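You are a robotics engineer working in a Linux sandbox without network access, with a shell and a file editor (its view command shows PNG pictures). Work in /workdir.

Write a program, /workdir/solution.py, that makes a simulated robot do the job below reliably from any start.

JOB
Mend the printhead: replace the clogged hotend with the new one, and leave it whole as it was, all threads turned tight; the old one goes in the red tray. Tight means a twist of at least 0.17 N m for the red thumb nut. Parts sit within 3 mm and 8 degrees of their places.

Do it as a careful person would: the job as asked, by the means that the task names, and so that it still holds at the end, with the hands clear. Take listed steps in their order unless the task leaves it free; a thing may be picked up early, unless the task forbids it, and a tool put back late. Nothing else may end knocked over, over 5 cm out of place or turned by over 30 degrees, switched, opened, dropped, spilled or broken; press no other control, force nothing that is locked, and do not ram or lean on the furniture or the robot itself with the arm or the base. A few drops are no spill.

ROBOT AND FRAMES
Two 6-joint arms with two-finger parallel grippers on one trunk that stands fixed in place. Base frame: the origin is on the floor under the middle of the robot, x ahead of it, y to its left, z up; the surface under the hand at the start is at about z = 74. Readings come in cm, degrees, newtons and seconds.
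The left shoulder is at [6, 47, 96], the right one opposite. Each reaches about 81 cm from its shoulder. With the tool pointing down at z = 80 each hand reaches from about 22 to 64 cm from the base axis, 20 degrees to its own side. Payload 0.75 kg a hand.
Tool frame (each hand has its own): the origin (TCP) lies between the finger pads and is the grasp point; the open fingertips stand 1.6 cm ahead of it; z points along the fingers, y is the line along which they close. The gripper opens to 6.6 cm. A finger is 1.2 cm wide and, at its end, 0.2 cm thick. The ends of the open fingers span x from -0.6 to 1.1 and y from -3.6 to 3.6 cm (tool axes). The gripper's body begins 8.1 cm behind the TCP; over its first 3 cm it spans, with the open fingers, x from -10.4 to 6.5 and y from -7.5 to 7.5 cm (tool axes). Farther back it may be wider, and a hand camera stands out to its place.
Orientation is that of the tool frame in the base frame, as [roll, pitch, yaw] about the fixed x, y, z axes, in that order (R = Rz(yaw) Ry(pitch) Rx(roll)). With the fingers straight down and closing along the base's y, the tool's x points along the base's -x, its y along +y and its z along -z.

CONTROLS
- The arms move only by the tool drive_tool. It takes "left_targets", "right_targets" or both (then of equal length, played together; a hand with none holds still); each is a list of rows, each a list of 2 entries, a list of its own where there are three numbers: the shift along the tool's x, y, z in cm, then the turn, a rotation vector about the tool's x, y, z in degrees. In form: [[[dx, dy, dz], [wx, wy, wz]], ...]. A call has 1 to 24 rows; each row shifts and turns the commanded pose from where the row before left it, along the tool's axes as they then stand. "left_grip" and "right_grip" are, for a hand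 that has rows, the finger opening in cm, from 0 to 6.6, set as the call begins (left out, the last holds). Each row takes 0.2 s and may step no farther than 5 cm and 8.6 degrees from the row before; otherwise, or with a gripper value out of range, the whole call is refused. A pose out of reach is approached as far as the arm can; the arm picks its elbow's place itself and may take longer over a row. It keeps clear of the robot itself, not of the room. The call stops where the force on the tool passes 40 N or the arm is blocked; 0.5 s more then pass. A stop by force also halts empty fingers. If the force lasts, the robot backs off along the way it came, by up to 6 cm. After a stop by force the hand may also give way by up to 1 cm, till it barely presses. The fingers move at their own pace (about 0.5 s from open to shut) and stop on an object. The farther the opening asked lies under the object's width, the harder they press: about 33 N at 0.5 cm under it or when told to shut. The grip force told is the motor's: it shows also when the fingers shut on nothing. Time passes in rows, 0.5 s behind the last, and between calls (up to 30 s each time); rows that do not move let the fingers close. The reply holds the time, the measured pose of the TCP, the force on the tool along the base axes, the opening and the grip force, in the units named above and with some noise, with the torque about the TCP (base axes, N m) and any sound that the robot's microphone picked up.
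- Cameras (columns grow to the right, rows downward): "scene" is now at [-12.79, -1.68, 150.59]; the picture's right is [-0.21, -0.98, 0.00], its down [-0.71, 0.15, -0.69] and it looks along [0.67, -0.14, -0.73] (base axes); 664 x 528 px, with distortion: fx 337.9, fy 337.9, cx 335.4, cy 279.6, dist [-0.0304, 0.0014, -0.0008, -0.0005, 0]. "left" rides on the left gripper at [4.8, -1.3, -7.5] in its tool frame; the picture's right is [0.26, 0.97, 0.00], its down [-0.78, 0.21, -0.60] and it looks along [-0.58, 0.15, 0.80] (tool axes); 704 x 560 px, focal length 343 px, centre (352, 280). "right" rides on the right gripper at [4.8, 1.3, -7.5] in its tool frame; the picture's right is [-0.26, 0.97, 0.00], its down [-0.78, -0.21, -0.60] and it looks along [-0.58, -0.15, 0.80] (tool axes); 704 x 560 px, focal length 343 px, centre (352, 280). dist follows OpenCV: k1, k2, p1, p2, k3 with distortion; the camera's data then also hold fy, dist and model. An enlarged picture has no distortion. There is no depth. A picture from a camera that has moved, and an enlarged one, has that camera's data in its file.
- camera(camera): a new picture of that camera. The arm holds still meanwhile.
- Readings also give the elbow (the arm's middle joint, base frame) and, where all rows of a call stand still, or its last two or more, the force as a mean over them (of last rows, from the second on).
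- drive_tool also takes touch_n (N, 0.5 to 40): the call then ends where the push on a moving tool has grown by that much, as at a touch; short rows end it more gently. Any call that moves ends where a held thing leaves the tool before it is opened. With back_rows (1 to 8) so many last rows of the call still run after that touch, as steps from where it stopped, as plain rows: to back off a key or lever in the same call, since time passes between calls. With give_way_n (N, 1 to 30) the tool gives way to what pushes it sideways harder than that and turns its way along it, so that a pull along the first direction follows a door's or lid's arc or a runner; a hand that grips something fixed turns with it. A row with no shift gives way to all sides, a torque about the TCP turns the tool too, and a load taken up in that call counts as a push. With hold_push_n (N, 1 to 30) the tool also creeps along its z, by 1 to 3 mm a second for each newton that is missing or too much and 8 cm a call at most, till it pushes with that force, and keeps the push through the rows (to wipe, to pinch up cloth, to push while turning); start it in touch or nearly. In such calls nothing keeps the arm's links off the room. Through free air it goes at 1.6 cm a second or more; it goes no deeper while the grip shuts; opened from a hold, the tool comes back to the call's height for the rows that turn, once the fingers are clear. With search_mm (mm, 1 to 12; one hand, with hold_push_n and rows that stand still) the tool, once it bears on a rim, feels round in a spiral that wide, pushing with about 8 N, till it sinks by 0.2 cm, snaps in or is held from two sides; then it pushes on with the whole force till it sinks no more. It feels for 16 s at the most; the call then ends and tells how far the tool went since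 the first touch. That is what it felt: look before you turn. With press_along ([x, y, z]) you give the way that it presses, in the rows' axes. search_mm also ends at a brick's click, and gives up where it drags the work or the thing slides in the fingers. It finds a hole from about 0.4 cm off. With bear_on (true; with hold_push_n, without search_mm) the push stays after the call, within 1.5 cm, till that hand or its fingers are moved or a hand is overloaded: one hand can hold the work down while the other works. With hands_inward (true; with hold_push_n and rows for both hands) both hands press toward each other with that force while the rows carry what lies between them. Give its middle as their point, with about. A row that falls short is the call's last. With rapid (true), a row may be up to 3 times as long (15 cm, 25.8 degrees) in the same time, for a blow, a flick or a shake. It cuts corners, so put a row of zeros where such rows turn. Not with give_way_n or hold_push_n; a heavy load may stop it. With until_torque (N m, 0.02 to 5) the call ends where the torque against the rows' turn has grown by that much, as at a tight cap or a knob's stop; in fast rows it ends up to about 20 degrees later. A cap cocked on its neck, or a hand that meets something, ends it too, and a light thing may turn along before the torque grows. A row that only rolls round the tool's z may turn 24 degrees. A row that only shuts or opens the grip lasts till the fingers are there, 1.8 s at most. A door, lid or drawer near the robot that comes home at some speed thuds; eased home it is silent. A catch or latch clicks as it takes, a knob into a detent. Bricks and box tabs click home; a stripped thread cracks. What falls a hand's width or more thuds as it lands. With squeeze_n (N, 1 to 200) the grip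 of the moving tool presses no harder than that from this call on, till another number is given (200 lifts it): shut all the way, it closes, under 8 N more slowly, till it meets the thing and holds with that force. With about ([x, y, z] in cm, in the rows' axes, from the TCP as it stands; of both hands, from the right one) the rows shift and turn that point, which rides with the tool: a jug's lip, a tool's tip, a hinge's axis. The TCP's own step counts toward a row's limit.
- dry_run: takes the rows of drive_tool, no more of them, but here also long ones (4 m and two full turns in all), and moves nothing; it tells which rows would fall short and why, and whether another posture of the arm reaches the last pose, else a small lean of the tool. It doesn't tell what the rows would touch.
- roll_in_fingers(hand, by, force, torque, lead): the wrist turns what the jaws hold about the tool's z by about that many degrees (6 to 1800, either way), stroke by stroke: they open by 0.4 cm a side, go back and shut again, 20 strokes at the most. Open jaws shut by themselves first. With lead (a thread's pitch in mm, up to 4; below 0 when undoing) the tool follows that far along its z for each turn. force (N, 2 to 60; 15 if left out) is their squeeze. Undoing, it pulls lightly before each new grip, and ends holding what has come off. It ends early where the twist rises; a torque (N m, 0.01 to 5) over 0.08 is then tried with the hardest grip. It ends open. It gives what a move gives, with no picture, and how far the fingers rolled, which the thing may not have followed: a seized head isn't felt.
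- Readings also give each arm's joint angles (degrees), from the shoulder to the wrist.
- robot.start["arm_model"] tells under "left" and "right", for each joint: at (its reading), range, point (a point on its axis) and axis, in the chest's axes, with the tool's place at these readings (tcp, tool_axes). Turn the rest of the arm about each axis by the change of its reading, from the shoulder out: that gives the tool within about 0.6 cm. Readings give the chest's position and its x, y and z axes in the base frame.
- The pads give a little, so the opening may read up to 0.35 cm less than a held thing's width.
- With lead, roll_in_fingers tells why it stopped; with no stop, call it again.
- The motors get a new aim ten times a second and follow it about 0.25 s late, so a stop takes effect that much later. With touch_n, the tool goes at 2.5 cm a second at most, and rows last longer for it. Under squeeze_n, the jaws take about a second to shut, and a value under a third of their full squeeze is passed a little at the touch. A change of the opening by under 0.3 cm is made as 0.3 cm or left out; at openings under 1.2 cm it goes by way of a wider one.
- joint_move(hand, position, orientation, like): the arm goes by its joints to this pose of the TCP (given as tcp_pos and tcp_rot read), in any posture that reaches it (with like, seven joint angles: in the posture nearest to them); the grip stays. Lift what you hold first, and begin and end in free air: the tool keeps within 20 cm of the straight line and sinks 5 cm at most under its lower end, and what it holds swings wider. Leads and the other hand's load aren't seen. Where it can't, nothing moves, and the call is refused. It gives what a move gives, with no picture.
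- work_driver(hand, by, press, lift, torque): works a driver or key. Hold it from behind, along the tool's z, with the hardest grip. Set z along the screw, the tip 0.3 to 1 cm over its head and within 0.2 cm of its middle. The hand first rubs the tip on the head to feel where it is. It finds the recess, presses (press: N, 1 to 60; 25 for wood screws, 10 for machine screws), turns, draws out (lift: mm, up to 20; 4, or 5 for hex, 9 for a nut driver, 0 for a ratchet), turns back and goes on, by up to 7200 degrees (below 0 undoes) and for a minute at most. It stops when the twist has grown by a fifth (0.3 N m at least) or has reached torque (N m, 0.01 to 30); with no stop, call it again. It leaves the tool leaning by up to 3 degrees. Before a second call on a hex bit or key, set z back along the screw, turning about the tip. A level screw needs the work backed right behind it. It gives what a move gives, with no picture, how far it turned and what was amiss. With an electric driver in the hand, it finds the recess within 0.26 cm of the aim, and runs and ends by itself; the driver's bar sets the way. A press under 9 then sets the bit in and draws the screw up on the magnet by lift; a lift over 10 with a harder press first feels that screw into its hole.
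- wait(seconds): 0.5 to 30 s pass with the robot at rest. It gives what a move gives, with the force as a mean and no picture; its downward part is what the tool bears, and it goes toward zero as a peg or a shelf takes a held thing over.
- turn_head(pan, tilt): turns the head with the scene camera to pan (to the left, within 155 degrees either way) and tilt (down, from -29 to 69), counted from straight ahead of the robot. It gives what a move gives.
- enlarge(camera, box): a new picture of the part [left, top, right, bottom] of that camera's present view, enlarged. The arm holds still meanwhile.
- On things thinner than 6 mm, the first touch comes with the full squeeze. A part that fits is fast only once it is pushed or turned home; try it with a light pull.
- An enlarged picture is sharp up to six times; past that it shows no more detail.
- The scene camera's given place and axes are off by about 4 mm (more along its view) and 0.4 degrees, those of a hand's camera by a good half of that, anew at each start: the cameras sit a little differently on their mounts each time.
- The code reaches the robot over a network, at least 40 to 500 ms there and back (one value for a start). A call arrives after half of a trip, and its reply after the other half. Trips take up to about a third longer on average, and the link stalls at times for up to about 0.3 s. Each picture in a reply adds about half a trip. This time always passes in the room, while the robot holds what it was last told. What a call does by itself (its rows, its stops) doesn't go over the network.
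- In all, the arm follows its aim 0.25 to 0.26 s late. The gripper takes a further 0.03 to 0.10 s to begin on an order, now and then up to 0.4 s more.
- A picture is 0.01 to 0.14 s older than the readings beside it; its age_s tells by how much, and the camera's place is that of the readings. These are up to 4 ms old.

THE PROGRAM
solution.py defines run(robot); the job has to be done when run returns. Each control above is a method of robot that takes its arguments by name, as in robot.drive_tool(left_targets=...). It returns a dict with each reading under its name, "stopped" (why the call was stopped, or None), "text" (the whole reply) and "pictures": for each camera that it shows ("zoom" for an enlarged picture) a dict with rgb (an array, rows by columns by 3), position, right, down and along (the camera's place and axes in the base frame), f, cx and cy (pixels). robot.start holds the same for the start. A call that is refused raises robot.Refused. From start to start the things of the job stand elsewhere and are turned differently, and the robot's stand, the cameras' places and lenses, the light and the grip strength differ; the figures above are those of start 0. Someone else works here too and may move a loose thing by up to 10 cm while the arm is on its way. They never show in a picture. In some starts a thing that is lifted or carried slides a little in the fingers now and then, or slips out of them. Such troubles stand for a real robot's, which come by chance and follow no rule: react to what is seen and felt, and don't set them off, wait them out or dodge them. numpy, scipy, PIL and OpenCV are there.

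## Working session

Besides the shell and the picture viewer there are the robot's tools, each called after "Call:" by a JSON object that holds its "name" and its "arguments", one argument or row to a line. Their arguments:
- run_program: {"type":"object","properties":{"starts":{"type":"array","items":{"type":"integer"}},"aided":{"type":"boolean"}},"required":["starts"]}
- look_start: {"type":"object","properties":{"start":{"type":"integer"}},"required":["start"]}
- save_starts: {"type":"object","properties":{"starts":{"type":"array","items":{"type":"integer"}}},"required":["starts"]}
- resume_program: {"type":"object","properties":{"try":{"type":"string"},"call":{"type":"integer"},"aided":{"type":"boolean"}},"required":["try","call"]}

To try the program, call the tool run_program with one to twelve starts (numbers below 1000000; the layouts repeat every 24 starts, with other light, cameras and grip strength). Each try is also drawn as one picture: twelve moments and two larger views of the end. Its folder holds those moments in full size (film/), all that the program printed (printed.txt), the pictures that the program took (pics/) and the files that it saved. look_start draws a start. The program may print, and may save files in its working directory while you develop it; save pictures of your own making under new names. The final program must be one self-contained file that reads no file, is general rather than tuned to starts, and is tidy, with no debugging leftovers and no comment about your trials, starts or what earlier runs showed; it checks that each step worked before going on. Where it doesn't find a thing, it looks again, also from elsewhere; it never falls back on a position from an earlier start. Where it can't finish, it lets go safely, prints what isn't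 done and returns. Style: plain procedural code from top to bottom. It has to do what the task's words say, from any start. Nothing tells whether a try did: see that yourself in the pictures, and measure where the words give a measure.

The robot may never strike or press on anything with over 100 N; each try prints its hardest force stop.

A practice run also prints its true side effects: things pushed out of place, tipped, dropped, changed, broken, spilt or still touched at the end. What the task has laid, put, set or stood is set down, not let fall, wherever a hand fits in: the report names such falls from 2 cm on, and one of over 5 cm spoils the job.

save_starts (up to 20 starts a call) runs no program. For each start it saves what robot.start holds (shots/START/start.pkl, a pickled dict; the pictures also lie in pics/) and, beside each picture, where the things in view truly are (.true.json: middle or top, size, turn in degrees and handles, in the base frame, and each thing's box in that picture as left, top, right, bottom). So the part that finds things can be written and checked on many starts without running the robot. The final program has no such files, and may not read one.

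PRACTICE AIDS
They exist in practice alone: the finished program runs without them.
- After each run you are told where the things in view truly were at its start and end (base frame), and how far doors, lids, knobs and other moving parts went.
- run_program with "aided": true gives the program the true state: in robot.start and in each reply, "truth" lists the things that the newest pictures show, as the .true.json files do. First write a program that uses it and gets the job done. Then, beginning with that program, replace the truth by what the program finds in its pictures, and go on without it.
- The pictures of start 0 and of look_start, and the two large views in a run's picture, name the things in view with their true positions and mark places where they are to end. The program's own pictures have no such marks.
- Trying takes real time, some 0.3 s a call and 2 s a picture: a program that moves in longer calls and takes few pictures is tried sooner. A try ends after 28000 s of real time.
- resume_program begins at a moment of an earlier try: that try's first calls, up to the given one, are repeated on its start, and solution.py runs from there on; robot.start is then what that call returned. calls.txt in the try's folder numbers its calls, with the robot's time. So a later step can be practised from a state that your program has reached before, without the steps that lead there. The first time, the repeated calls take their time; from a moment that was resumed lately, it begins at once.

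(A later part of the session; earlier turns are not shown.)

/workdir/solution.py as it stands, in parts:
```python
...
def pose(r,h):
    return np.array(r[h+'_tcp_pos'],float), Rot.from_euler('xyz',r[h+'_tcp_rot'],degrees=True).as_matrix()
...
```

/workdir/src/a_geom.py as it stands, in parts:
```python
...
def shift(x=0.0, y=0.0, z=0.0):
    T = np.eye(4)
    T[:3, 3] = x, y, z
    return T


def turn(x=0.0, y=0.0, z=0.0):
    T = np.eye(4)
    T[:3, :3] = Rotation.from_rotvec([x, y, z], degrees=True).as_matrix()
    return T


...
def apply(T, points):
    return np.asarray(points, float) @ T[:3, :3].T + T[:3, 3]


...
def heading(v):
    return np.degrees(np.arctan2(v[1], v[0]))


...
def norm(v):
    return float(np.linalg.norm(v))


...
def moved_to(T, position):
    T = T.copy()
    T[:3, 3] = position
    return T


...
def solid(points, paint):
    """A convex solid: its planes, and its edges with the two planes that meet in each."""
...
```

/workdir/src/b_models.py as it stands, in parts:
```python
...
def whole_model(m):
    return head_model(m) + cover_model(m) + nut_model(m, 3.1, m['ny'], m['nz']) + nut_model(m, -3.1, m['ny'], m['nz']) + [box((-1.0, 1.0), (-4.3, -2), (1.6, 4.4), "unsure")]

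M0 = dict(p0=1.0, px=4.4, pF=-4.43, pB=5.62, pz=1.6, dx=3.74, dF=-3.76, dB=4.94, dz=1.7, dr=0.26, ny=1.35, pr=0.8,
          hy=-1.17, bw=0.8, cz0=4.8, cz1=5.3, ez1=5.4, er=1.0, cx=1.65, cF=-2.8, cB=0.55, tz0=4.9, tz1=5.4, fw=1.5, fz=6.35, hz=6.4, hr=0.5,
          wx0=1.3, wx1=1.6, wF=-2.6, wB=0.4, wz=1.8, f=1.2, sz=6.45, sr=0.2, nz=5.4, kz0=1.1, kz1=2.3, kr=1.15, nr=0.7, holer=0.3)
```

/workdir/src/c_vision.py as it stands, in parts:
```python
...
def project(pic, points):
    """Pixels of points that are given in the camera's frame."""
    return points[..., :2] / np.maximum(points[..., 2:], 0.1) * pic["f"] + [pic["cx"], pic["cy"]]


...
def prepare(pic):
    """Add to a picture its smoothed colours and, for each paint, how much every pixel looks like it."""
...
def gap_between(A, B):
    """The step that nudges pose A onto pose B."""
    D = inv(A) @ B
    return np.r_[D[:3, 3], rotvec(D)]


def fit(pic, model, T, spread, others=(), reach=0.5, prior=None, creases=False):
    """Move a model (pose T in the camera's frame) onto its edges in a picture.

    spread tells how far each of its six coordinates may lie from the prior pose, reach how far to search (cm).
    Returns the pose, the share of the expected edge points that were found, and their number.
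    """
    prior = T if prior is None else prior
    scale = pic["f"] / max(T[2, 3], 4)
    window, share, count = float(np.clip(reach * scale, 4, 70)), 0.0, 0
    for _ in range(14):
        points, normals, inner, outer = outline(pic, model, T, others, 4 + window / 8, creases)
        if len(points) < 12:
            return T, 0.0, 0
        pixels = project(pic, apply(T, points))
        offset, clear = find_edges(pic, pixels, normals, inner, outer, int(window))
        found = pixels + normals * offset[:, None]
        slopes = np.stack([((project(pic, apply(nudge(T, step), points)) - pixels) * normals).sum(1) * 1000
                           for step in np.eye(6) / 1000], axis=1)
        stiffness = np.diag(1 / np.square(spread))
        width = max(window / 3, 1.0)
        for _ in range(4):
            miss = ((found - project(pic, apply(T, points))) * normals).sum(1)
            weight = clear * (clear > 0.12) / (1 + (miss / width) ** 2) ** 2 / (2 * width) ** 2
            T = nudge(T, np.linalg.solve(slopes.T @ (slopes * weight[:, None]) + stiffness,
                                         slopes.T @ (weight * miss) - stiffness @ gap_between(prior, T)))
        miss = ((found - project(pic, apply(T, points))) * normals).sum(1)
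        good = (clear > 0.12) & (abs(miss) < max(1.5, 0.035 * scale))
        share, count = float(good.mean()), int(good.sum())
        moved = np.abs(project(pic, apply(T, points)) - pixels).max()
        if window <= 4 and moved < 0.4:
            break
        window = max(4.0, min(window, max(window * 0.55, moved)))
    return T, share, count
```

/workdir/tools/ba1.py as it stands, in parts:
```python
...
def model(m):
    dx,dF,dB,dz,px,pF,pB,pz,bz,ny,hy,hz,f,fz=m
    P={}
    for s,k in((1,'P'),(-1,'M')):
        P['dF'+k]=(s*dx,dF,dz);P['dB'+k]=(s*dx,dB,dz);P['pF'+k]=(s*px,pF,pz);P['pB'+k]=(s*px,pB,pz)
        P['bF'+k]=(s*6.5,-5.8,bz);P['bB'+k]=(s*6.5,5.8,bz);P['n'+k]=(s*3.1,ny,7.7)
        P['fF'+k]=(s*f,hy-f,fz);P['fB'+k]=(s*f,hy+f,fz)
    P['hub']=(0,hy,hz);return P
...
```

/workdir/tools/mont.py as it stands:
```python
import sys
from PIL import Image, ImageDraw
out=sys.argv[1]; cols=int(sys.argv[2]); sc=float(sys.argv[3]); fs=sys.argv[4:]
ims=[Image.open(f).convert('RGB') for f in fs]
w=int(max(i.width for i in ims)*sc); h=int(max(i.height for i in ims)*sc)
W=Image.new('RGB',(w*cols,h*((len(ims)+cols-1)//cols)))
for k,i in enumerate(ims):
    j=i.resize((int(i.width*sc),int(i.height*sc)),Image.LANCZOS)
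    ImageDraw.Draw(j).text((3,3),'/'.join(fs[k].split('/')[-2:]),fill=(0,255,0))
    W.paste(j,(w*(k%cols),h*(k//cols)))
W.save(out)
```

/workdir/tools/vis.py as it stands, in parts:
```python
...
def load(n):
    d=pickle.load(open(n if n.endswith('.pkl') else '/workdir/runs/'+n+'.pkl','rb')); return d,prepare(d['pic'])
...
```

```bash
cd /workdir; cat > src/d_arm.py <<'E'

# ---------------------------------------------------------------- the arms' geometry

SIDE = {"left": 1, "right": -1}
SHOULDER = {hand: np.array([6.0, 47.0 * side, 96.0]) for hand, side in SIDE.items()}
ELBOW_OFFSET, UPPER_ARM, FOREARM, HAND = 5.955, 30.0, 30.0, 19.97
MOUNT = {"left": shift(4.83, -1.255, -7.5) @ turn(-31.17, -23.98, 72.45),
         "right": shift(4.83, 1.255, -7.5) @ turn(-25.70, -33.36, 100.81)}


def forward(hand, q):
    s = -SIDE[hand]
    return (shift(*SHOULDER[hand]) @ turn(z=s * q[0]) @ turn(y=q[1]) @ shift(ELBOW_OFFSET, 0, UPPER_ARM) @ turn(y=q[2])
            @ shift(z=FOREARM) @ turn(z=s * q[3]) @ turn(y=q[4]) @ turn(z=s * q[5]) @ shift(z=HAND))


def joints_for(hand, T):
    """The six joint angles for a tool pose, with the arm stretched where the pose is out of reach."""
    s = -SIDE[hand]
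    wrist = apply(T, [0, 0, -HAND]) - SHOULDER[hand]
    upper, skew = np.hypot(ELBOW_OFFSET, UPPER_ARM), np.degrees(np.arctan2(ELBOW_OFFSET, UPPER_ARM))
    bend = np.arccos(np.clip((wrist @ wrist - upper ** 2 - FOREARM ** 2) / (2 * upper * FOREARM), -1, 1))
    shoulder = np.degrees(np.arctan2(norm(wrist[:2]), wrist[2])
                          - np.arctan2(FOREARM * np.sin(bend), upper + FOREARM * np.cos(bend))) - skew
    elbow = np.degrees(bend) + skew
    rest = inv(turn(z=heading(wrist)) @ turn(y=shoulder + elbow)) @ T
    roll, pitch, spin = Rotation.from_matrix(rest[:3, :3]).as_euler("ZYZ", degrees=True)
    return np.array([s * heading(wrist), shoulder, elbow, s * roll, pitch, s * spin])

E
cat > tools/t4.py <<'E'
exec(open('/workdir/tools/vis.py').read())
m=pickle.load(open('/workdir/view/m.pkl','rb'));model=whole_model(m)
def go(run,W,names,dm):
  D=[]
  for n in names:
    d,pic=load(run+'/'+n)
    T,sh,c=fit(pic,model,inv(pic['pose'])@W,[2,2,2,6,6,6],reach=1.5)
    D.append((joints_for('left',pic['pose']@inv(MOUNT['left'])),inv(T)))
  for mode in ('joint','tcp'):
    def res(x):
      r=[]
      for q,C in D:
        true=W@shift(x[6],x[7],x[9])@turn(z=x[8])@C@inv(MOUNT['left'])@shift(*-np.array(dm))
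        pred=forward('left',q+x[:6]) if mode=='joint' else forward('left',q+x[:6])@shift(*x[10:13])@turn(*x[13:16])
        r+=list(gap_between(pred,true)/[.03,.03,.03,.1,.1,.1])
      return np.r_[r,x[:6]/3,x[6:10]/[.05,.05,.4,.1],x[10:13]/1,x[13:]/3]
    s=least_squares(res,np.zeros(16));print(mode,s.x);print((s.fun[:6*len(D)].reshape(-1,6)*[.03,.03,.03,.1,.1,.1]))
go('004_start1',shift(38.2,3.9,74)@turn(z=-51),['a00']+['b%02d'%k for k in (0,1,2,5)],[0.06,-0.04,0.26])
go('003_start6',shift(44.9,5,74)@turn(z=-109),['ph0','ph1','ph2'],[0,0,0])
E
python3 tools/t4.py
```

```text
joint [ 0.22 -1.02  1.71 -0.54 -1.31  3.41 -0.07  0.02 -1.16 -0.19  0.    0.    0.    0.    0.    0.  ]
[[-0.2  -0.06 -0.02  0.04  0.05  0.08]
 [-0.29 -0.06 -0.09 -0.1   0.19  0.16]
 [-0.06  0.14 -0.04  0.02 -0.02 -0.14]
 [-0.03  0.22 -0.05  0.06 -0.14 -0.03]
 [ 0.01  0.13 -0.04 -0.13 -0.12 -0.09]]
tcp [ 0.3  -0.1   0.61 -0.41 -1.06  2.01  0.01  0.01 -0.54  0.02 -0.14  0.09 -0.58  0.32 -0.01 -2.01]
[[-0.01  0.    0.04 -0.08 -0.09 -0.01]
 [ 0.01 -0.01 -0.01 -0.01  0.06  0.09]
 [-0.01 -0.02 -0.01  0.13  0.06 -0.02]
 [ 0.    0.03 -0.    0.08 -0.07  0.  ]
 [ 0.01 -0.   -0.01 -0.12  0.05 -0.07]]
joint [-1.43 -0.22  0.24  4.02  0.07 -3.08 -0.    0.05 -1.8   0.12  0.    0.    0.    0.    0.    0.  ]
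[[-0.11  0.11 -0.05  0.07 -0.51 -0.01]
 [-0.06  0.02  0.03  0.11 -0.27  0.09]
 [-0.15 -0.12  0.03  0.41 -0.1  -0.08]]
tcp [-1.37 -0.57  0.64  3.73 -0.05 -0.59  0.02  0.04 -0.03  0.01 -0.24 -0.25  0.24  0.32 -0.42  0.59]
[[ 0.02 -0.01 -0.05 -0.    0.02 -0.03]
 [-0.    0.04  0.02  0.02 -0.07  0.07]
 [-0.01 -0.03  0.04 -0.01  0.04 -0.04]]
```

```bash
cd /workdir
python3 - <<'E'
import re
s=open('/workdir/src/c_vision.py').read()
s=s.replace("""    Returns the pose, the share of the expected edge points that were found, and their number.
""","""    Returns the pose, the share of the expected edge points that were found, and what they tell of each coordinate.
""")
s=s.replace("window, share, count = float(np.clip(reach * scale, 4, 70)), 0.0, 0","window = float(np.clip(reach * scale, 4, 70))")
s=s.replace("return T, 0.0, 0","return T, 0.0, np.zeros((6, 6))")
s=s.replace("        share, count = float(good.mean()), int(good.sum())\n","")
s=s.replace("    return T, share, count\n","    return T, float(good.mean()), slopes[good].T @ slopes[good] / 4\n")
open('/workdir/src/c_vision.py','w').write(s)
import pickle
m=pickle.load(open('/workdir/view/m.pkl','rb'))
s=open('/workdir/src/b_models.py').read()
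s=s[:s.index('M0 = dict')]+'M0 = dict('+', '.join('%s=%.3f'%kv for kv in m.items())+')\n'
s+='''

def finger_model(gap):
    """Both fingers in the tool's frame; only their ends are exact."""
    end = [(x, y, 1.72) for x in (0.87, -0.14) for y in (0.04, 0.14)] + [(x, y, -2) for x in (1.48, -1.44) for y in (0.39, 2.3)]
    root = [(x, y, z) for x, z in ((1.6, -1.9), (-1.55, -1.9), (2.9, -3.9), (3.2, -6.5), (-3, -6.5)) for y in (0.3, 3.2)]
    return [solid([(x, side * (gap / 2 + y), z) for x, y, z in points], paint)
            for side in (-1, 1) for points, paint in ((end, "finger"), (root, "unsure"))]

'''
open('/workdir/src/b_models.py','w').write(s)
E
cat > src/e_move.py <<'E'

# ---------------------------------------------------------------- moving

ZERO_ROW = [[0, 0, 0], [0, 0, 0]]
STRAIGHT_DOWN = turn(y=180)
world = {}


def tool_reading(reply, hand):
    T = shift(*reply[hand + "_tcp_pos"])
    by_joints = forward(hand, np.delete(reply[hand + "_joint angles"], 2))
    told = Rotation.from_euler("xyz", reply[hand + "_tcp_rot"], degrees=True).as_matrix()
    T[:3, :3] = Rotation.from_matrix([told, by_joints[:3, :3]]).mean().as_matrix()
    return T


def take_readings(reply):
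    for hand in SIDE:
        world[hand].update(read=joints_for(hand, tool_reading(reply, hand)), gap=reply[hand + "_finger_gap"])
    return reply


def begin(robot):
    world.clear()
    world.update(robot=robot, guess=np.zeros(15), doubt=np.diag(np.square([1.5, 1.5, 1.5, 3, 3, 3] * 2 + [1.5, 1.5, 6])))
    for hand in SIDE:
        world[hand] = {"mount": MOUNT[hand], "play": np.array([0.3, 0.9, 0.7, 0.5, 0.5, 0.3]), "bias": np.zeros(6),
                       "way": np.zeros(6), "aim": joints_for(hand, tool_reading(robot.start, hand))}
    take_readings(robot.start)


def offsets(hand, guess=None):
    guess = world["guess"] if guess is None else guess
    return guess[:6] if hand == "left" else guess[6:12]


def tool(hand):
    """Where the tool truly is."""
    return forward(hand, world[hand]["read"] + offsets(hand))


def send(hand, aims, still=0, **options):
    """Drive the motors' aim through a list of joint angles."""
    arm = world[hand]
    poses = [forward(hand, q) for q in [arm["aim"]] + list(aims)]
    rows = [gap_between(A, B).reshape(2, 3).tolist() for A, B in zip(poses, poses[1:])] + [ZERO_ROW] * still
    if "grip" in options:
        options[hand + "_grip"] = float(options.pop("grip"))
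    for first in range(0, len(rows), 24):
        reply = take_readings(world["robot"].drive_tool(**{hand + "_targets": rows[first:first + 24]}, **options))
        if reply["stopped"]:
            print("stopped:", reply["stopped"])
            arm["aim"] = arm["read"] - arm["bias"]
            return reply
    if len(aims):
        arm["aim"] = np.array(aims[-1])
    return reply


def line(hand, target, speed):
    """Joint angles (as they read) along the straight way to a pose."""
    start = tool(hand)
    q0, q1 = world[hand]["read"] + offsets(hand), joints_for(hand, target)
    n = int(np.ceil(max(norm(target[:3, 3] - start[:3, 3]) / speed, np.abs(q1 - q0).max() / 7.0, 1e-3)))
    while True:
        poses = [start] + [moved_to(forward(hand, q0 + (q1 - q0) * t), start[:3, 3] * (1 - t) + target[:3, 3] * t)
                           for t in np.arange(1, n + 1) / n]
        if max(norm(gap_between(A, B)[3:]) for A, B in zip(poses, poses[1:])) < 7.5:
            return [joints_for(hand, T) - offsets(hand) for T in poses[1:]]
        n += 1


LEAST_STEP = np.array([0.03, 0.04, 0.06, 0.08, 0.08, 0.2])


def move(hand, target, speed=3.0, learn=True, **options):
    """Go straight to a pose, leading each joint by the play that its friction gives it."""
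    arm = world[hand]
    before = arm["read"].copy()
    path = line(hand, target, speed)
    aims, aim, last, way = [], arm["aim"], before, np.zeros(6)
    for q in path:
        go = np.abs(q - last) > LEAST_STEP
        way = np.where(go, np.sign(q - last), way)
        lead = way * arm["play"] - arm["bias"]
        if not aims and len(path) > 1:
            aims.append(np.where(go, before + lead, aim))
        aim, last = np.where(way != 0, q + lead, aim), np.where(go, q, last)
        aims.append(aim)
    reply = send(hand, aims, **options)
    if learn and not reply["stopped"]:
        miss = np.where(way != 0, arm["read"] - path[-1], 0)
        turned = (way * arm["way"] < 0) & (np.abs(path[-1] - before) < 3)
        arm["play"] = np.clip(arm["play"] - np.where(turned, way * miss / 2, 0), 0.05, 2.0)
        arm["bias"] = arm["bias"] + np.where(turned, miss / 2, miss)
    arm["way"] = np.where(way != 0, way, arm["way"])
    return reply


def settle(hand, target, within=0.05, tries=6, **options):
    """Move until the tool rests at a pose; tells how far off it is left."""
    for n in range(tries):
        if n and off_by(hand, target) < within:
            break
        move(hand, target, **options)
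    return off_by(hand, target)


def off_by(hand, target):
    step = gap_between(tool(hand), target)
    return max(norm(step[:3]), norm(step[3:]) * 0.06)


def grip(hand, opening, **options):
    return send(hand, [], still=1, grip=opening, **options)


# ---------------------------------------------------------------- looking

def head_pose(guess=None):
    x, y, yaw = (world["guess"] if guess is None else guess)[12:]
    return shift(x, y, TABLE_Z) @ turn(z=yaw)


def eye(hand):
    return tool(hand) @ world[hand]["mount"]


def look(hand, points=None):
    """A picture by a hand's camera, enlarged round some points if they are given."""
    if points is None:
        pic = world["robot"].camera(camera=hand)["pictures"][hand]
    else:
        whole = world["robot"].start["pictures"][hand]
        size = np.array(whole["rgb"].shape[1::-1], float)
        pixels = np.clip(project(whole, apply(inv(eye(hand)), points)), 0, size)
        half = size / 2 * np.clip((np.ptp(pixels, axis=0) / size).max(), 1 / 5, 1)
        middle = np.clip((pixels.min(0) + pixels.max(0)) / 2, half, size - half)
        corners = [int(round(v)) for v in np.r_[middle - half, middle + half]]
        pic = world["robot"].enlarge(camera=hand, box=corners)["pictures"]["zoom"]
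    pic = prepare(pic)
    world[hand]["read"] = joints_for(hand, pic["pose"] @ inv(MOUNT[hand]))
    debug_picture(hand, pic)
    return pic


def around(T, xs, ys, zs):
    return apply(T, [(x, y, z) for x in xs for y in ys for z in zs])


def fingers_seen(hand):
    return finger_model(world[hand]["gap"]), inv(world[hand]["mount"])


def calibrate_mount(hand):
    """Find where the camera truly sits from the fingertips in its picture."""
    pic = look(hand, around(tool(hand), (-1.5, 2), (-4.5, 4.5), (-1, 2.5)))
    T, share, _ = fit(pic, finger_model(world[hand]["gap"]), inv(MOUNT[hand]), [0.25] * 6, reach=0.7)
    print("mount", hand, gap_between(inv(MOUNT[hand]), T).round(2), round(share, 2))
    if share > 0.7:
        world[hand]["mount"] = inv(T)
    return share > 0.7


def head_in_camera(hand, guess):
    return inv(forward(hand, world[hand]["read"] + offsets(hand, guess)) @ world[hand]["mount"]) @ head_pose(guess)


def learn_from_head(hand, T, information):
    """Kalman update of the joints' offsets and the printhead's place from its pose T in a hand's camera."""
    guess = world["guess"]
    doubt = world["doubt"] + np.diag(np.square([0.03, 0.05, 0.05, 0.08, 0.08, 0.08] * 2 + [0.03, 0.03, 0.1]))
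    noise = np.linalg.inv(information + np.eye(6) * 1e-3) + np.diag(np.square([0.005] * 3 + [0.04] * 3))
    new = guess
    for _ in range(3):
        expected = head_in_camera(hand, new)
        slopes = np.stack([gap_between(expected, head_in_camera(hand, new + step)) * 100 for step in np.eye(15) / 100], axis=1)
        gain = doubt @ slopes.T @ np.linalg.inv(slopes @ doubt @ slopes.T + noise)
        new = guess + gain @ (gap_between(expected, T) + slopes @ (new - guess))
    world.update(guess=new, doubt=(np.eye(15) - gain @ slopes) @ doubt)

E
cat > src/z_debug.py <<'E'

import pickle
np.set_printoptions(precision=2, suppress=True, linewidth=200)
COUNT = [0]
def debug_picture(hand, pic):
    COUNT[0] += 1
    keep = {k: v for k, v in pic.items() if k not in ("smooth", "paint", "pose", "dist")}
    state = {k: v for k, v in world.items() if k != "robot"}
    pickle.dump({"pic": keep, "hand": hand, "world": state}, open("p%03d.pkl" % COUNT[0], "wb"))
    print("  [p%03d]" % COUNT[0], end=" ")
def thing(r, name):
    return [t for t in r['truth'] if t['name'] == name and 'centre' in t]
def show(tag, r, h):
    print(tag, 't', r['time_s'], 'pos', r[h+'_tcp_pos'], 'F', r[h+'_contact_force'], 'T', r[h+'_torque'], 'gap', r[h+'_finger_gap'], r[h+'_grip_force'], r['stopped'] or '')
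def extra(r):
    return ' | '.join(l for l in r['text'].split('\n') if not l.startswith(('left_', 'right_', 'chest', 'head pan', 'time_s')))
E
cat > tools/build.sh <<'E'
#!/bin/bash
cd /workdir; cat src/[a-y]_*.py src/z_debug.py $1 > solution.py; python3 -m py_compile solution.py
E
chmod +x tools/build.sh; mkdir -p exp; cat > exp/e3.py <<'E'

WHOLE = whole_model(M0)
def see_head(h, model=WHOLE, reach=0.4):
    pic = look(h, around(head_pose(), (-5.5, 5.5), (-5.5, 6.5), (1, 8)))
    T0 = head_in_camera(h, world["guess"])
    T, share, info = fit(pic, model, T0, [2, 2, 2, 6, 6, 6], [fingers_seen(h)], reach=reach)
    if share > 0.4: learn_from_head(h, T, info)
    print('head', round(share, 2), 'innov', gap_between(T0, T), 'left', gap_between(head_in_camera(h, world["guess"]), T), 'guess', world['guess'])
def view_pose(h, P, yaw, pitch, dist):
    R = turn(z=yaw) @ STRAIGHT_DOWN @ turn(y=pitch)
    return moved_to(R, np.array(P) - R[:3, :3] @ apply(MOUNT[h], [0, 0, dist]))
def run(robot):
    begin(robot)
    s = robot.start
    t = thing(s, 'printhead')[0]
    world['guess'][12:] = t['centre'][0], t['centre'][1], t['yaw']
    h = 'left'
    move('right', shift(30, -35, 100) @ STRAIGHT_DOWN)
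    calibrate_mount(h)
    P = apply(head_pose(), [0, 0, 4])
    for yaw, pitch in ((-45, 10), (10, 10), (-100, 5)):
        move(h, view_pose(h, P, yaw, pitch, 21)); see_head(h, reach=1.5)
    rng = np.random.default_rng(0)
    base = head_pose() @ shift(3.1, 1.35, 12) @ turn(z=40) @ STRAIGHT_DOWN
    for k in range(14):
        T = shift(*(rng.normal(size=3) * (1.0 if k < 4 else 0.3 if k < 9 else 0.1))) @ base
        e = []
        for n in range(6):
            move(h, T); e.append(off_by(h, T))
            if k in (5, 10, 11): print('     ', world[h]['read'] + offsets(h) - joints_for(h, T), world[h]['read'] - world[h]['aim'])
        print(k, np.array(e), 'play', world[h]['play'], 'bias', world[h]['bias'])
    for side in (-1,):
        N = head_pose() @ shift(side * 3.1, 1.35, 0) @ turn(z=20) 
        print(settle(h, N @ shift(z=10.5) @ STRAIGHT_DOWN, grip=3.6)); see_head(h)
        N = head_pose() @ shift(side * 3.1, 1.35, 0) @ turn(z=20) 
        print(settle(h, N @ shift(z=6.65 + 1.72) @ STRAIGHT_DOWN, speed=0.7)); see_head(h)
        print('tool in head', gap_between(N @ STRAIGHT_DOWN, tool(h)), world[h]['read'])
        r = grip(h, 0, squeeze_n=15); show('grip', r, h); see_head(h)
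        for i in range(4):
            r = take_readings(robot.roll_in_fingers(hand=h, by=-400, force=30, lead=-1.0)); show('roll', r, h); print(extra(r))
            print('tool in head', gap_between(N @ STRAIGHT_DOWN, tool(h)), world[h]['read'], [(t['name'], t['centre'], t['yaw']) for t in r.get('truth', []) if 'nut' in t['name']])
            see_head(h)
E
tools/build.sh exp/e3.py
```

```text
(no output)
```

Call:
{"name": "run_program", "arguments": {
  "starts": [1],
  "aided": true
}}

```text
start 1: the program ran to its end; ended at 371 s after 116 calls; force stops 0; side effects: head nut0 is still touched; head cover is still touched; picture: runs/005_start1/film.png
truly, at the start (base frame, cm): printhead middle [38.2, 3.9, 77.1], turned -51.0 degrees; new hotend middle [36.0, 35.4, 75.7], turned 39.0 degrees; fan cover middle [38.1, 3.9, 78.1], turned -51.0 degrees; red thumb nut middle [37.4, 7.2, 80.6], turned -51.0 degrees; red thumb nut middle [41.3, 2.4, 80.6], turned -51.0 degrees; clogged hotend middle [37.5, 3.4, 77.4], turned -51.0 degrees; red tray top [44.9, -19.3, 74.4], turned -56.0 degrees; spares board middle [36.3, 33.9, 75.1], turned -101.0 degrees; red tray middle [44.9, -19.3, 75.2], turned -56.0 degrees
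truly, at the end (base frame, cm): printhead middle [40.0, 6.4, 77.1], turned 32.0 degrees; new hotend middle [36.0, 35.4, 75.7], turned 39.0 degrees; fan cover middle [40.1, 6.3, 78.1], turned 32.0 degrees; red thumb nut middle [36.6, 6.0, 80.7], turned -14.0 degrees; red thumb nut middle [41.8, 9.3, 80.6], turned 33.0 degrees; clogged hotend middle [40.4, 5.6, 77.4], turned 30.0 degrees; red tray top [44.9, -19.3, 74.4], turned -56.0 degrees; red tray middle [44.9, -19.3, 75.2], turned -56.0 degrees; spares board middle [36.3, 33.9, 75.1], turned -101.0 degrees; printhead leaflet middle [73.4, 4.4, 87.3], turned -76.0 degrees; orange t-shirt middle [61.1, -52.2, 77.6], its own corners (two of the hem, then the upper outer ends) [[61.5, -60.1, 74.5], [60.7, -52.9, 74.5], [70.9, -47.3, 74.5], [53.4, -57.7, 74.5]], the middle of its top edge [63.3, -43.8, 74.9], 21% lying open; laundry bin middle [62.0, -52.5, 78.2], turned 0.0 degrees
    0.     0.     0.     0.    38.37   3.94 -51.79]
roll t 196.9 pos [37.55, 7.22, 79.93] F [2.3, -3.4, -0.1] T [0.22, 0.09, -0.04] gap 6.56 0.1 
fingers rolled: -211.0 | strokes: 6
tool in head [  -0.15    0.03   -5.79    0.95    0.27 -137.16] [ 51.36  41.88  76.93   0.63  61.11 153.  ] [('red thumb nut', [37.4, 7.3, 80.7], 160.0), ('red thumb nut', [41.2, 2.5, 80.6], -51.0)]
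  [p008] head 0.78 innov [ 0.01 -0.02  0.05 -0.05 -0.16  0.18] left [ 0.01 -0.    0.   -0.02 -0.09  0.05] guess [  0.06   0.07   0.26  -0.39  -0.91   3.64   0.     0.     0.     0.     0.     0.    38.37   3.93 -51.73]
roll t 230.9 pos [38.18, 7.34, 81.28] F [-3.1, 2.7, 1.6] T [-0.32, -0.23, -0.1] gap 6.56 0.1 the force on the tool changed by as much as was asked; the commanded pose is now the measured one
stopped: the force on the tool changed by as much as was asked; the commanded pose is now the measured one | fingers rolled: 0.0 | strokes: 0
tool in head [ -0.65   0.48  -7.1   -0.25  -0.38 -81.5 ] [50.97 41.58 74.6  -0.07 64.42 97.35] [('red thumb nut', [37.4, 7.3, 80.7], 160.0), ('red thumb nut', [41.2, 2.5, 80.6], -51.0)]
  [p009] head 0.8 innov [-0.04 -0.01 -0.03  0.11  0.18  0.26] left [-0.01  0.01  0.    0.12  0.09  0.08] guess [  0.05   0.06   0.23  -0.4   -0.97   3.57   0.     0.     0.     0.     0.     0.    38.36   3.91 -51.63]
roll t 323.4 pos [38.01, 7.08, 81.23] F [-2.1, 2.6, -0.2] T [-0.21, -0.1, 0.03] gap 6.56 0.0 
fingers rolled: -111.0 | strokes: 5
tool in head [  -0.68    0.17   -7.07   -0.61    0.37 -134.75] [ 51.03  42.18  73.57   0.69  65.42 150.39] [('red thumb nut', [38.0, 7.1, 80.7], -110.0), ('red thumb nut', [41.5, 2.0, 80.6], -55.0)]
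  [p010] head 0.11 innov [ 0.07  0.05 -0.14  1.71 -1.42  0.67] left [ 0.07  0.05 -0.14  1.71 -1.42  0.67] guess [  0.05   0.06   0.23  -0.4   -0.97   3.57   0.     0.     0.     0.     0.     0.    38.36   3.91 -51.63]
roll t 371.0 pos [36.89, 5.54, 81.4] F [-0.9, 4.7, 0.6] T [-0.18, -0.24, -0.16] gap 2.08 33.2 the arm has no room for the strokes
fingers rolled: -49.0 | strokes: 4 | stopped: the arm has no room for the strokes
tool in head [  -0.54   -1.74   -7.23   -0.51    1.09 -156.38] [ 52.85  42.88  71.89   1.31  66.15 173.58] [('red thumb nut', [36.6, 6.0, 80.7], -14.0), ('red thumb nut', [41.8, 9.3, 80.6], 33.0)]
  [p011] head 0.04 innov [0.03 0.19 0.09 0.14 0.89 0.36] left [0.03 0.19 0.09 0.14 0.89 0.36] guess [  0.05   0.06   0.23  -0.4   -0.97   3.57   0.     0.     0.     0.     0.     0.    38.36   3.91 -51.63]
```

```bash
cd /workdir; head -48 runs/005_start1/printed.txt | cut -c1-230
```

```text
  [p001] mount left [ 0.09 -0.04  0.28 -0.11  0.    0.07] 0.94
  [p002] head 0.82 innov [-0.06 -0.44  0.21 -1.01  0.57 -4.13] left [-0. -0.  0. -0.  0. -0.] guess [ -0.03   0.24   0.1   -0.88  -0.87   1.03   0.     0.     0.     0.     0.     0.    38.53   3.79 -54.31]
  [p003] head 0.88 innov [ 0.25  0.32 -0.06  0.24 -0.48  0.01] left [ 0.   -0.   -0.01 -0.04 -0.03 -0.01] guess [  0.13  -0.04   0.51  -0.39  -1.02   3.88   0.     0.     0.     0.     0.     0.    38.34   3.98 -51.53]
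  [p004] head 0.74 innov [ 0.01  0.04 -0.05  0.04 -0.1   0.11] left [ 0.01  0.   -0.    0.02 -0.08  0.05] guess [  0.11   0.07   0.23  -0.38  -0.84   3.67   0.     0.     0.     0.     0.     0.    38.4    3.95 -51.65]
0 [0.46 0.59 0.11 0.03 0.15 0.1 ] play [0.15 0.94 0.52 0.05 0.41 0.32] bias [-0.09  1.08 -1.02 -0.4   1.12 -0.03]
1 [0.33 0.18 0.44 0.38 0.14 0.18] play [0.13 1.2  0.53 0.05 0.41 0.05] bias [-0.06  1.17 -0.95 -0.41  0.84  0.03]
2 [0.36 0.66 0.48 0.18 0.11 0.34] play [0.18 1.   0.42 0.05 0.05 0.13] bias [-0.03  1.08 -0.59 -0.42  0.39  0.15]
3 [0.28 0.39 0.14 0.17 0.19 0.42] play [0.05 0.95 0.66 0.07 0.27 0.21] bias [ 0.03  1.19 -0.59 -0.38  0.26  0.01]
4 [0.13 0.12 0.11 0.29 0.08 0.11] play [0.11 0.96 0.47 0.08 0.26 0.12] bias [ 0.09  1.21 -0.97 -0.46  0.52 -0.08]
      [-0.1  -0.37  0.7  -0.06 -0.26  0.14] [ 0.1  -0.13  0.2  -0.53 -0.    0.19]
      [-0.02  0.4  -0.75 -0.1   0.49  0.12] [-0.13  0.28 -0.55 -0.57  0.49  0.17]
      [-0.   -0.23  0.4  -0.09 -0.15  0.14] [-0.11  2.35 -1.79 -0.63  1.12  0.19]
      [ 0.01  0.09 -0.11  0.11  0.1   0.09] [-0.1   0.37 -0.67 -0.51  0.58  0.14]
      [-0.03 -0.08  0.33  0.   -0.31  0.11] [-0.14  2.27 -1.46 -0.35  0.81  0.16]
      [ 0.02 -0.19  0.34 -0.08 -0.25  0.17] [-0.09  0.18 -0.33 -0.43  0.33  0.21]
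5 [0.18 0.09 0.08 0.06 0.1  0.02] play [0.12 1.04 0.56 0.08 0.24 0.12] bias [-0.02  1.22 -0.89 -0.43  0.57  0.06]
6 [0.07 0.12 0.1  0.12 0.34 0.31] play [0.16 0.92 0.37 0.05 0.08 0.22] bias [-0.08  1.23 -0.88 -0.43  0.88  0.07]
7 [0.14 0.1  0.16 0.08 0.17 0.13] play [0.13 0.9  0.23 0.12 0.32 0.22] bias [-0.06  1.26 -1.04 -0.35  1.02  0.07]
8 [0.21 0.06 0.15 0.2  0.14 0.08] play [0.17 0.88 0.4  0.12 0.24 0.19] bias [-0.01  1.09 -0.93 -0.4   0.5   0.08]
9 [0.17 0.19 0.07 0.06 0.06 0.06] play [0.14 0.89 0.33 0.18 0.11 0.24] bias [-0.17  1.05 -0.36 -0.1   0.15  0.04]
      [ 0.14  0.04 -0.46 -0.29  0.34  0.29] [-0.15  1.99 -0.42 -0.2   0.37  0.18]
      [ 0.11 -0.   -0.48  0.09  0.4  -0.26] [ 0.09  1.95 -1.17 -0.48  0.66  0.02]
      [ 0.03  0.09 -0.58  0.12  0.49 -0.04] [ 0.11  2.04 -1.75 -0.08  1.15 -0.24]
      [-0.05  0.08  0.27 -0.3  -0.26  0.35] [ 0.03  2.06 -1.47 -0.38  0.89  0.15]
      [ 0.09 -0.04 -0.42  0.21  0.34  0.17] [-0.19  2.02 -0.75 -0.56  0.61  0.19]
      [ 0.06 -0.01  0.43  0.11 -0.34  0.18] [ 0.17  0.18 -1.04 -0.27  0.55  0.2 ]
10 [0.21 0.29 0.23 0.27 0.31 0.24] play [0.18 0.92 0.15 0.15 0.05 0.21] bias [-0.01  1.1  -0.89 -0.42  0.58 -0.03]
      [-0.08  0.15  0.22  0.09  0.04  0.05] [ 0.09  0.33 -0.52 -0.18  0.57  0.24]
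      [ 0.1   0.03  0.08 -0.06  0.   -0.01] [-0.18  2.2  -0.44 -0.24  0.53  0.17]
      [ 0.07 -0.32  0.21 -0.11 -0.13 -0.09] [ 0.15  1.85 -0.23 -0.29  0.4   0.1 ]
      [-0.02 -0.23 -0.01 -0.1  -0.17 -0.08] [ 0.13  0.11 -0.24 -0.63  0.38  0.11]
      [-0.1  -0.04 -0.02  0.13 -0.11 -0.17] [ 0.05  0.07 -0.25 -0.5   0.27  0.01]
      [-0.09  0.03 -0.05  0.09 -0.06 -0.15] [-0.28  0.09 -0.28 -0.02  0.21  0.03]
11 [0.3  0.11 0.21 0.26 0.09 0.07] play [0.21 1.05 0.26 0.24 0.05 0.21] bias [-0.08  1.14 -0.5  -0.26  0.26  0.02]
12 [0.19 0.22 0.2  0.24 0.18 0.16] play [0.15 0.94 0.36 0.13 0.11 0.12] bias [-0.12  0.91 -0.39 -0.31  0.28 -0.05]
13 [0.14 0.35 0.03 0.04 0.36 0.33] play [0.18 1.04 0.28 0.2  0.12 0.2 ] bias [-0.11  0.98 -0.57 -0.42  0.24  0.04]
0.1621856924478962
  [p005] head 0.81 innov [-0.03 -0.06  0.01  0.05  0.19 -0.15] left [-0.01  0.    0.    0.05  0.1  -0.03] guess [  0.07   0.04   0.29  -0.37  -0.97   3.65   0.     0.     0.     0.     0.     0.    38.38   3.93 -51.75]
0.11925010532708696
  [p006] head 0.75 innov [-0.   -0.01 -0.03 -0.02  0.04 -0.1 ] left [ 0.   -0.   -0.   -0.02  0.01 -0.03] guess [  0.07  -0.02   0.36  -0.37  -1.     3.7    0.     0.     0.     0.     0.     0.    38.37   3.93 -51.77]
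tool in head [-0.04 -0.05 -8.29  0.08 -0.09 -0.25] [51.57 39.75 75.61  0.42 65.2  16.42]
grip t 110.7 pos [37.43, 7.28, 82.48] F [5.8, -8.3, -0.2] T [-0.15, -0.03, 0.01] gap 2.24 15.9 
  [p007] head 0.8 innov [ 0.    0.   -0.    0.01 -0.02 -0.04] left [ 0.   -0.   -0.    0.   -0.01 -0.01] guess [  0.07  -0.03   0.36  -0.36  -0.99   3.71   0.     0.     0.     0.     0.     0.    38.37   3.94 -51.79]
roll t 196.9 pos [37.55, 7.22, 79.93] F [2.3, -3.4, -0.1] T [0.22, 0.09, -0.04] gap 6.56 0.1 
fingers rolled: -211.0 | strokes: 6
tool in head [  -0.15    0.03   -5.79    0.95    0.27 -137.16] [ 51.36  41.88  76.93   0.63  61.11 153.  ] [('red thumb nut', [37.4, 7.3, 80.7], 160.0), ('red thumb nut', [41.2, 2.5, 80.6], -51.0)]
  [p008] head 0.78 innov [ 0.01 -0.02  0.05 -0.05 -0.16  0.18] left [ 0.01 -0.    0.   -0.02 -0.09  0.05] guess [  0.06   0.07   0.26  -0.39  -0.91   3.64   0.     0.     0.     0.     0.     0.    38.37   3.93 -51.73]
roll t 230.9 pos [38.18, 7.34, 81.28] F [-3.1, 2.7, 1.6] T [-0.32, -0.23, -0.1] gap 6.56 0.1 the force on the tool changed by as much as was asked; the commanded pose is now the measured one
```

View /workdir/runs/005_start1/film.png

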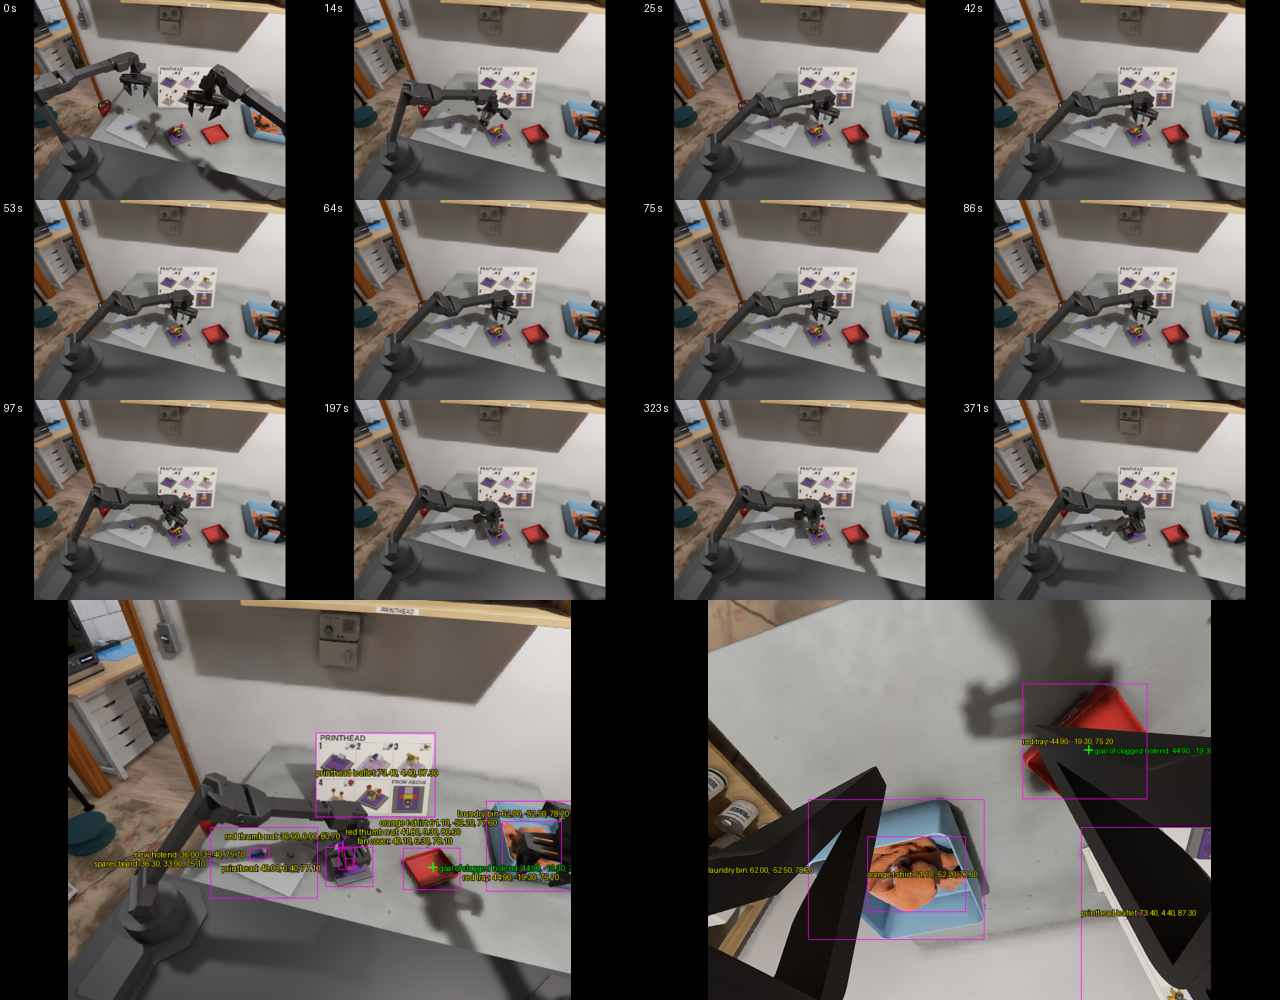

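```bash
cd /workdir
sed -n '1,/^def run/p' exp/e3.py | head -n -1 > exp/common.py; cp exp/common.py exp/e4.py; cat >> exp/e4.py <<'E'
def run(robot):
    begin(robot)
    h = 'left'
    move('right', shift(30, -35, 100) @ STRAIGHT_DOWN)
    T = shift(42, 6, 88) @ STRAIGHT_DOWN
    move(h, T)
    arm = world[h]
    for name, dq in (('radial', np.array([0, -0.1, 0.2, 0, -0.1, 0])), ('waist', np.array([0.03, 0, 0, 0, 0, 0])), ('wrist', np.array([0, 0, 0, 0, 0.08, 0])), ('shoulder', np.array([0, -0.05, 0, 0, 0, 0]))):
        for wig in (0, 1):
            send(h, [arm['aim'] + dq * 30 * (1 if name != 'shoulder' else 2)])
            a0 = arm['aim'].copy(); r0 = arm['read'].copy(); out = []; F = []
            for i in range(16):
                q = arm['aim'] + dq
                r = send(h, [q + [0, 0, 0, 0, 0, 3], q] if wig else [q])
                out.append(arm['read'] - r0)
                F.append(r[h + '_tcp_pos'])
            out = np.array(out); F = np.array(F)
            print(name, 'wig', wig, 'lag', r0 - a0)
            for j in np.flatnonzero(dq): print('   j', j, out[:, j])
            print('   step mm', np.linalg.norm(np.diff(F, axis=0), axis=1) * 10)
        move(h, T)
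    for r_ in (58, 59, 59.5, 60, 60.3, 60.6):
        P = SHOULDER[h] * [1, 1, 0] + [r_ * 0.7071, -r_ * 0.7071, 82.5]
        rows = [gap_between(forward(h, arm['aim']), shift(*P) @ STRAIGHT_DOWN).reshape(2, 3).tolist()]
        print(r_, robot.dry_run(left_targets=rows)['text'])
E
tools/build.sh exp/e4.py
```

```text
(no output)
```

Call:
{"name": "run_program", "arguments": {
  "starts": [1]
}}

```text
start 1: the program ran to its end; ended at 150 s after 148 calls; force stops 0; side effects: none; picture: runs/006_start1/film.png
truly, at the start (base frame, cm): printhead middle [38.2, 3.9, 77.1], turned -51.0 degrees; new hotend middle [36.0, 35.4, 75.7], turned 39.0 degrees; fan cover middle [38.1, 3.9, 78.1], turned -51.0 degrees; red thumb nut middle [37.4, 7.2, 80.6], turned -51.0 degrees; red thumb nut middle [41.3, 2.4, 80.6], turned -51.0 degrees; clogged hotend middle [37.5, 3.4, 77.4], turned -51.0 degrees; red tray top [44.9, -19.3, 74.4], turned -56.0 degrees; spares board middle [36.3, 33.9, 75.1], turned -101.0 degrees; red tray middle [44.9, -19.3, 75.2], turned -56.0 degrees
truly, at the end (base frame, cm): printhead middle [38.2, 3.9, 77.1], turned -51.0 degrees; new hotend middle [36.0, 35.4, 75.7], turned 39.0 degrees; fan cover middle [38.1, 3.9, 78.1], turned -51.0 degrees; red thumb nut middle [37.4, 7.2, 80.6], turned -51.0 degrees; red thumb nut middle [41.3, 2.4, 80.6], turned -51.0 degrees; clogged hotend middle [37.5, 3.4, 77.4], turned -51.0 degrees; red tray top [44.9, -19.3, 74.4], turned -56.0 degrees; red tray middle [44.9, -19.3, 75.2], turned -56.0 degrees; printhead leaflet middle [73.4, 4.4, 87.3], turned -76.0 degrees; spares board middle [36.3, 33.9, 75.1], turned -101.0 degrees; orange t-shirt middle [61.1, -52.2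, 77.6], its own corners (two of the hem, then the upper outer ends) [[61.5, -60.1, 74.5], [60.7, -52.9, 74.5], [70.9, -47.3, 74.5], [53.4, -57.7, 74.5]], the middle of its top edge [63.3, -43.8, 74.9], 21% lying open; laundry bin middle [62.0, -52.5, 78.2], turned 0.0 degrees
ig 1 lag [-0.08  1.8  -1.18 -0.21  0.76  0.25]
   j 1 [-0.04 -0.23 -0.25 -0.49 -0.48 -0.56 -0.73 -0.8  -1.15 -1.22 -1.43 -1.46 -1.48 -1.52 -1.74 -1.74]
   j 2 [0.18 0.58 0.53 1.07 1.02 1.25 1.53 1.73 2.23 2.49 2.8  2.93 2.97 3.11 3.44 3.39]
   j 4 [-0.09 -0.35 -0.28 -0.59 -0.49 -0.57 -0.76 -0.83 -1.32 -1.47 -1.58 -1.67 -1.65 -1.8  -1.91 -1.85]
   step mm [0.91 0.41 1.45 0.22 0.88 0.71 0.71 0.73 0.94 0.97 0.41 0.3  0.36 1.04 0.32]
waist wig 0 lag [ 0.01  0.2  -0.42 -0.33  0.53  0.21]
   j 0 [0.01 0.02 0.02 0.02 0.01 0.01 0.01 0.12 0.12 0.11 0.11 0.11 0.11 0.15 0.21 0.21]
   step mm [0.1  0.   0.   0.1  0.   0.   1.07 0.   1.03 0.1  0.   0.   0.42 0.64 0.  ]
waist wig 1 lag [ 0.    0.48 -0.96 -0.33  0.74  0.03]
   j 0 [ 0.01  0.01  0.01 -0.01 -0.01  0.05  0.09  0.1   0.15  0.14  0.22  0.23  0.23  0.29  0.3   0.34]
   step mm [0.1  0.   0.14 0.   0.5  0.5  0.   0.54 0.14 0.81 0.14 0.   0.59 0.1  0.37]
wrist wig 0 lag [-0.1   1.88 -1.04 -0.34  0.25  0.22]
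   j 4 [-0.01 -0.05 -0.05  0.45  0.41  0.41  0.41  0.44  0.41  0.43  0.48  1.16  1.16  1.16  1.16  1.16]
   step mm [0.14 0.   2.2  0.1  0.   0.   0.77 0.14 0.1  0.41 2.48 0.   0.   0.   0.  ]
wrist wig 1 lag [-0.1   1.58 -0.62 -0.37 -0.14  0.21]
   j 4 [0.58 0.85 0.86 0.88 0.87 0.87 1.   0.98 1.09 1.4  1.4  1.41 1.3  1.58 1.58 1.58]
   step mm [0.85 0.37 0.57 0.   0.   0.5  0.45 0.42 0.68 0.14 0.1  0.41 0.93 0.   0.  ]
shoulder wig 0 lag [-0.01  1.93 -0.45 -0.36  0.28  0.34]
   j 1 [ 0.01  0.06 -0.35 -0.51 -0.51 -0.52 -0.52 -0.52 -0.48 -0.49 -0.42 -0.97 -0.99 -0.99 -0.99 -0.95]
   step mm [0.71 3.83 1.41 0.   0.1  0.   0.   0.57 0.3  1.72 3.95 0.64 0.14 0.   0.28]
shoulder wig 1 lag [ 0.11  1.61 -0.63 -0.26  0.38  0.17]
   j 1 [-0.09 -0.13 -0.16 -0.14 -0.34 -0.38 -0.39 -0.44 -0.46 -0.42 -0.55 -0.52 -0.55 -0.74 -0.74 -0.76]
   step mm [0.33 1.17 0.54 1.76 0.37 0.14 0.87 1.1  1.14 0.55 0.42 0.54 1.73 0.42 1.22]
58 every row is in reach
59 every row is in reach
59.5 every row is in reach
60 every row is in reach
60.3 left hand would fall short: row 1 (row 1: joint 2 at its end (1 is at the shoulder); short by 0.4 cm and 0.0 degrees; no clear posture reaches the last pose from here; it does with the tool turned by [-11.0, -11.0, 0.0] degrees about the base axes)
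60.6 left hand would fall short: row 1 (row 1: joint 2 at its end (1 is at the shoulder); short by 0.8 cm and 0.0 degrees; no clear posture reaches the last pose from here; it does with the tool turned by [-11.0, -11.0, 0.0] degrees about the base axes)
```

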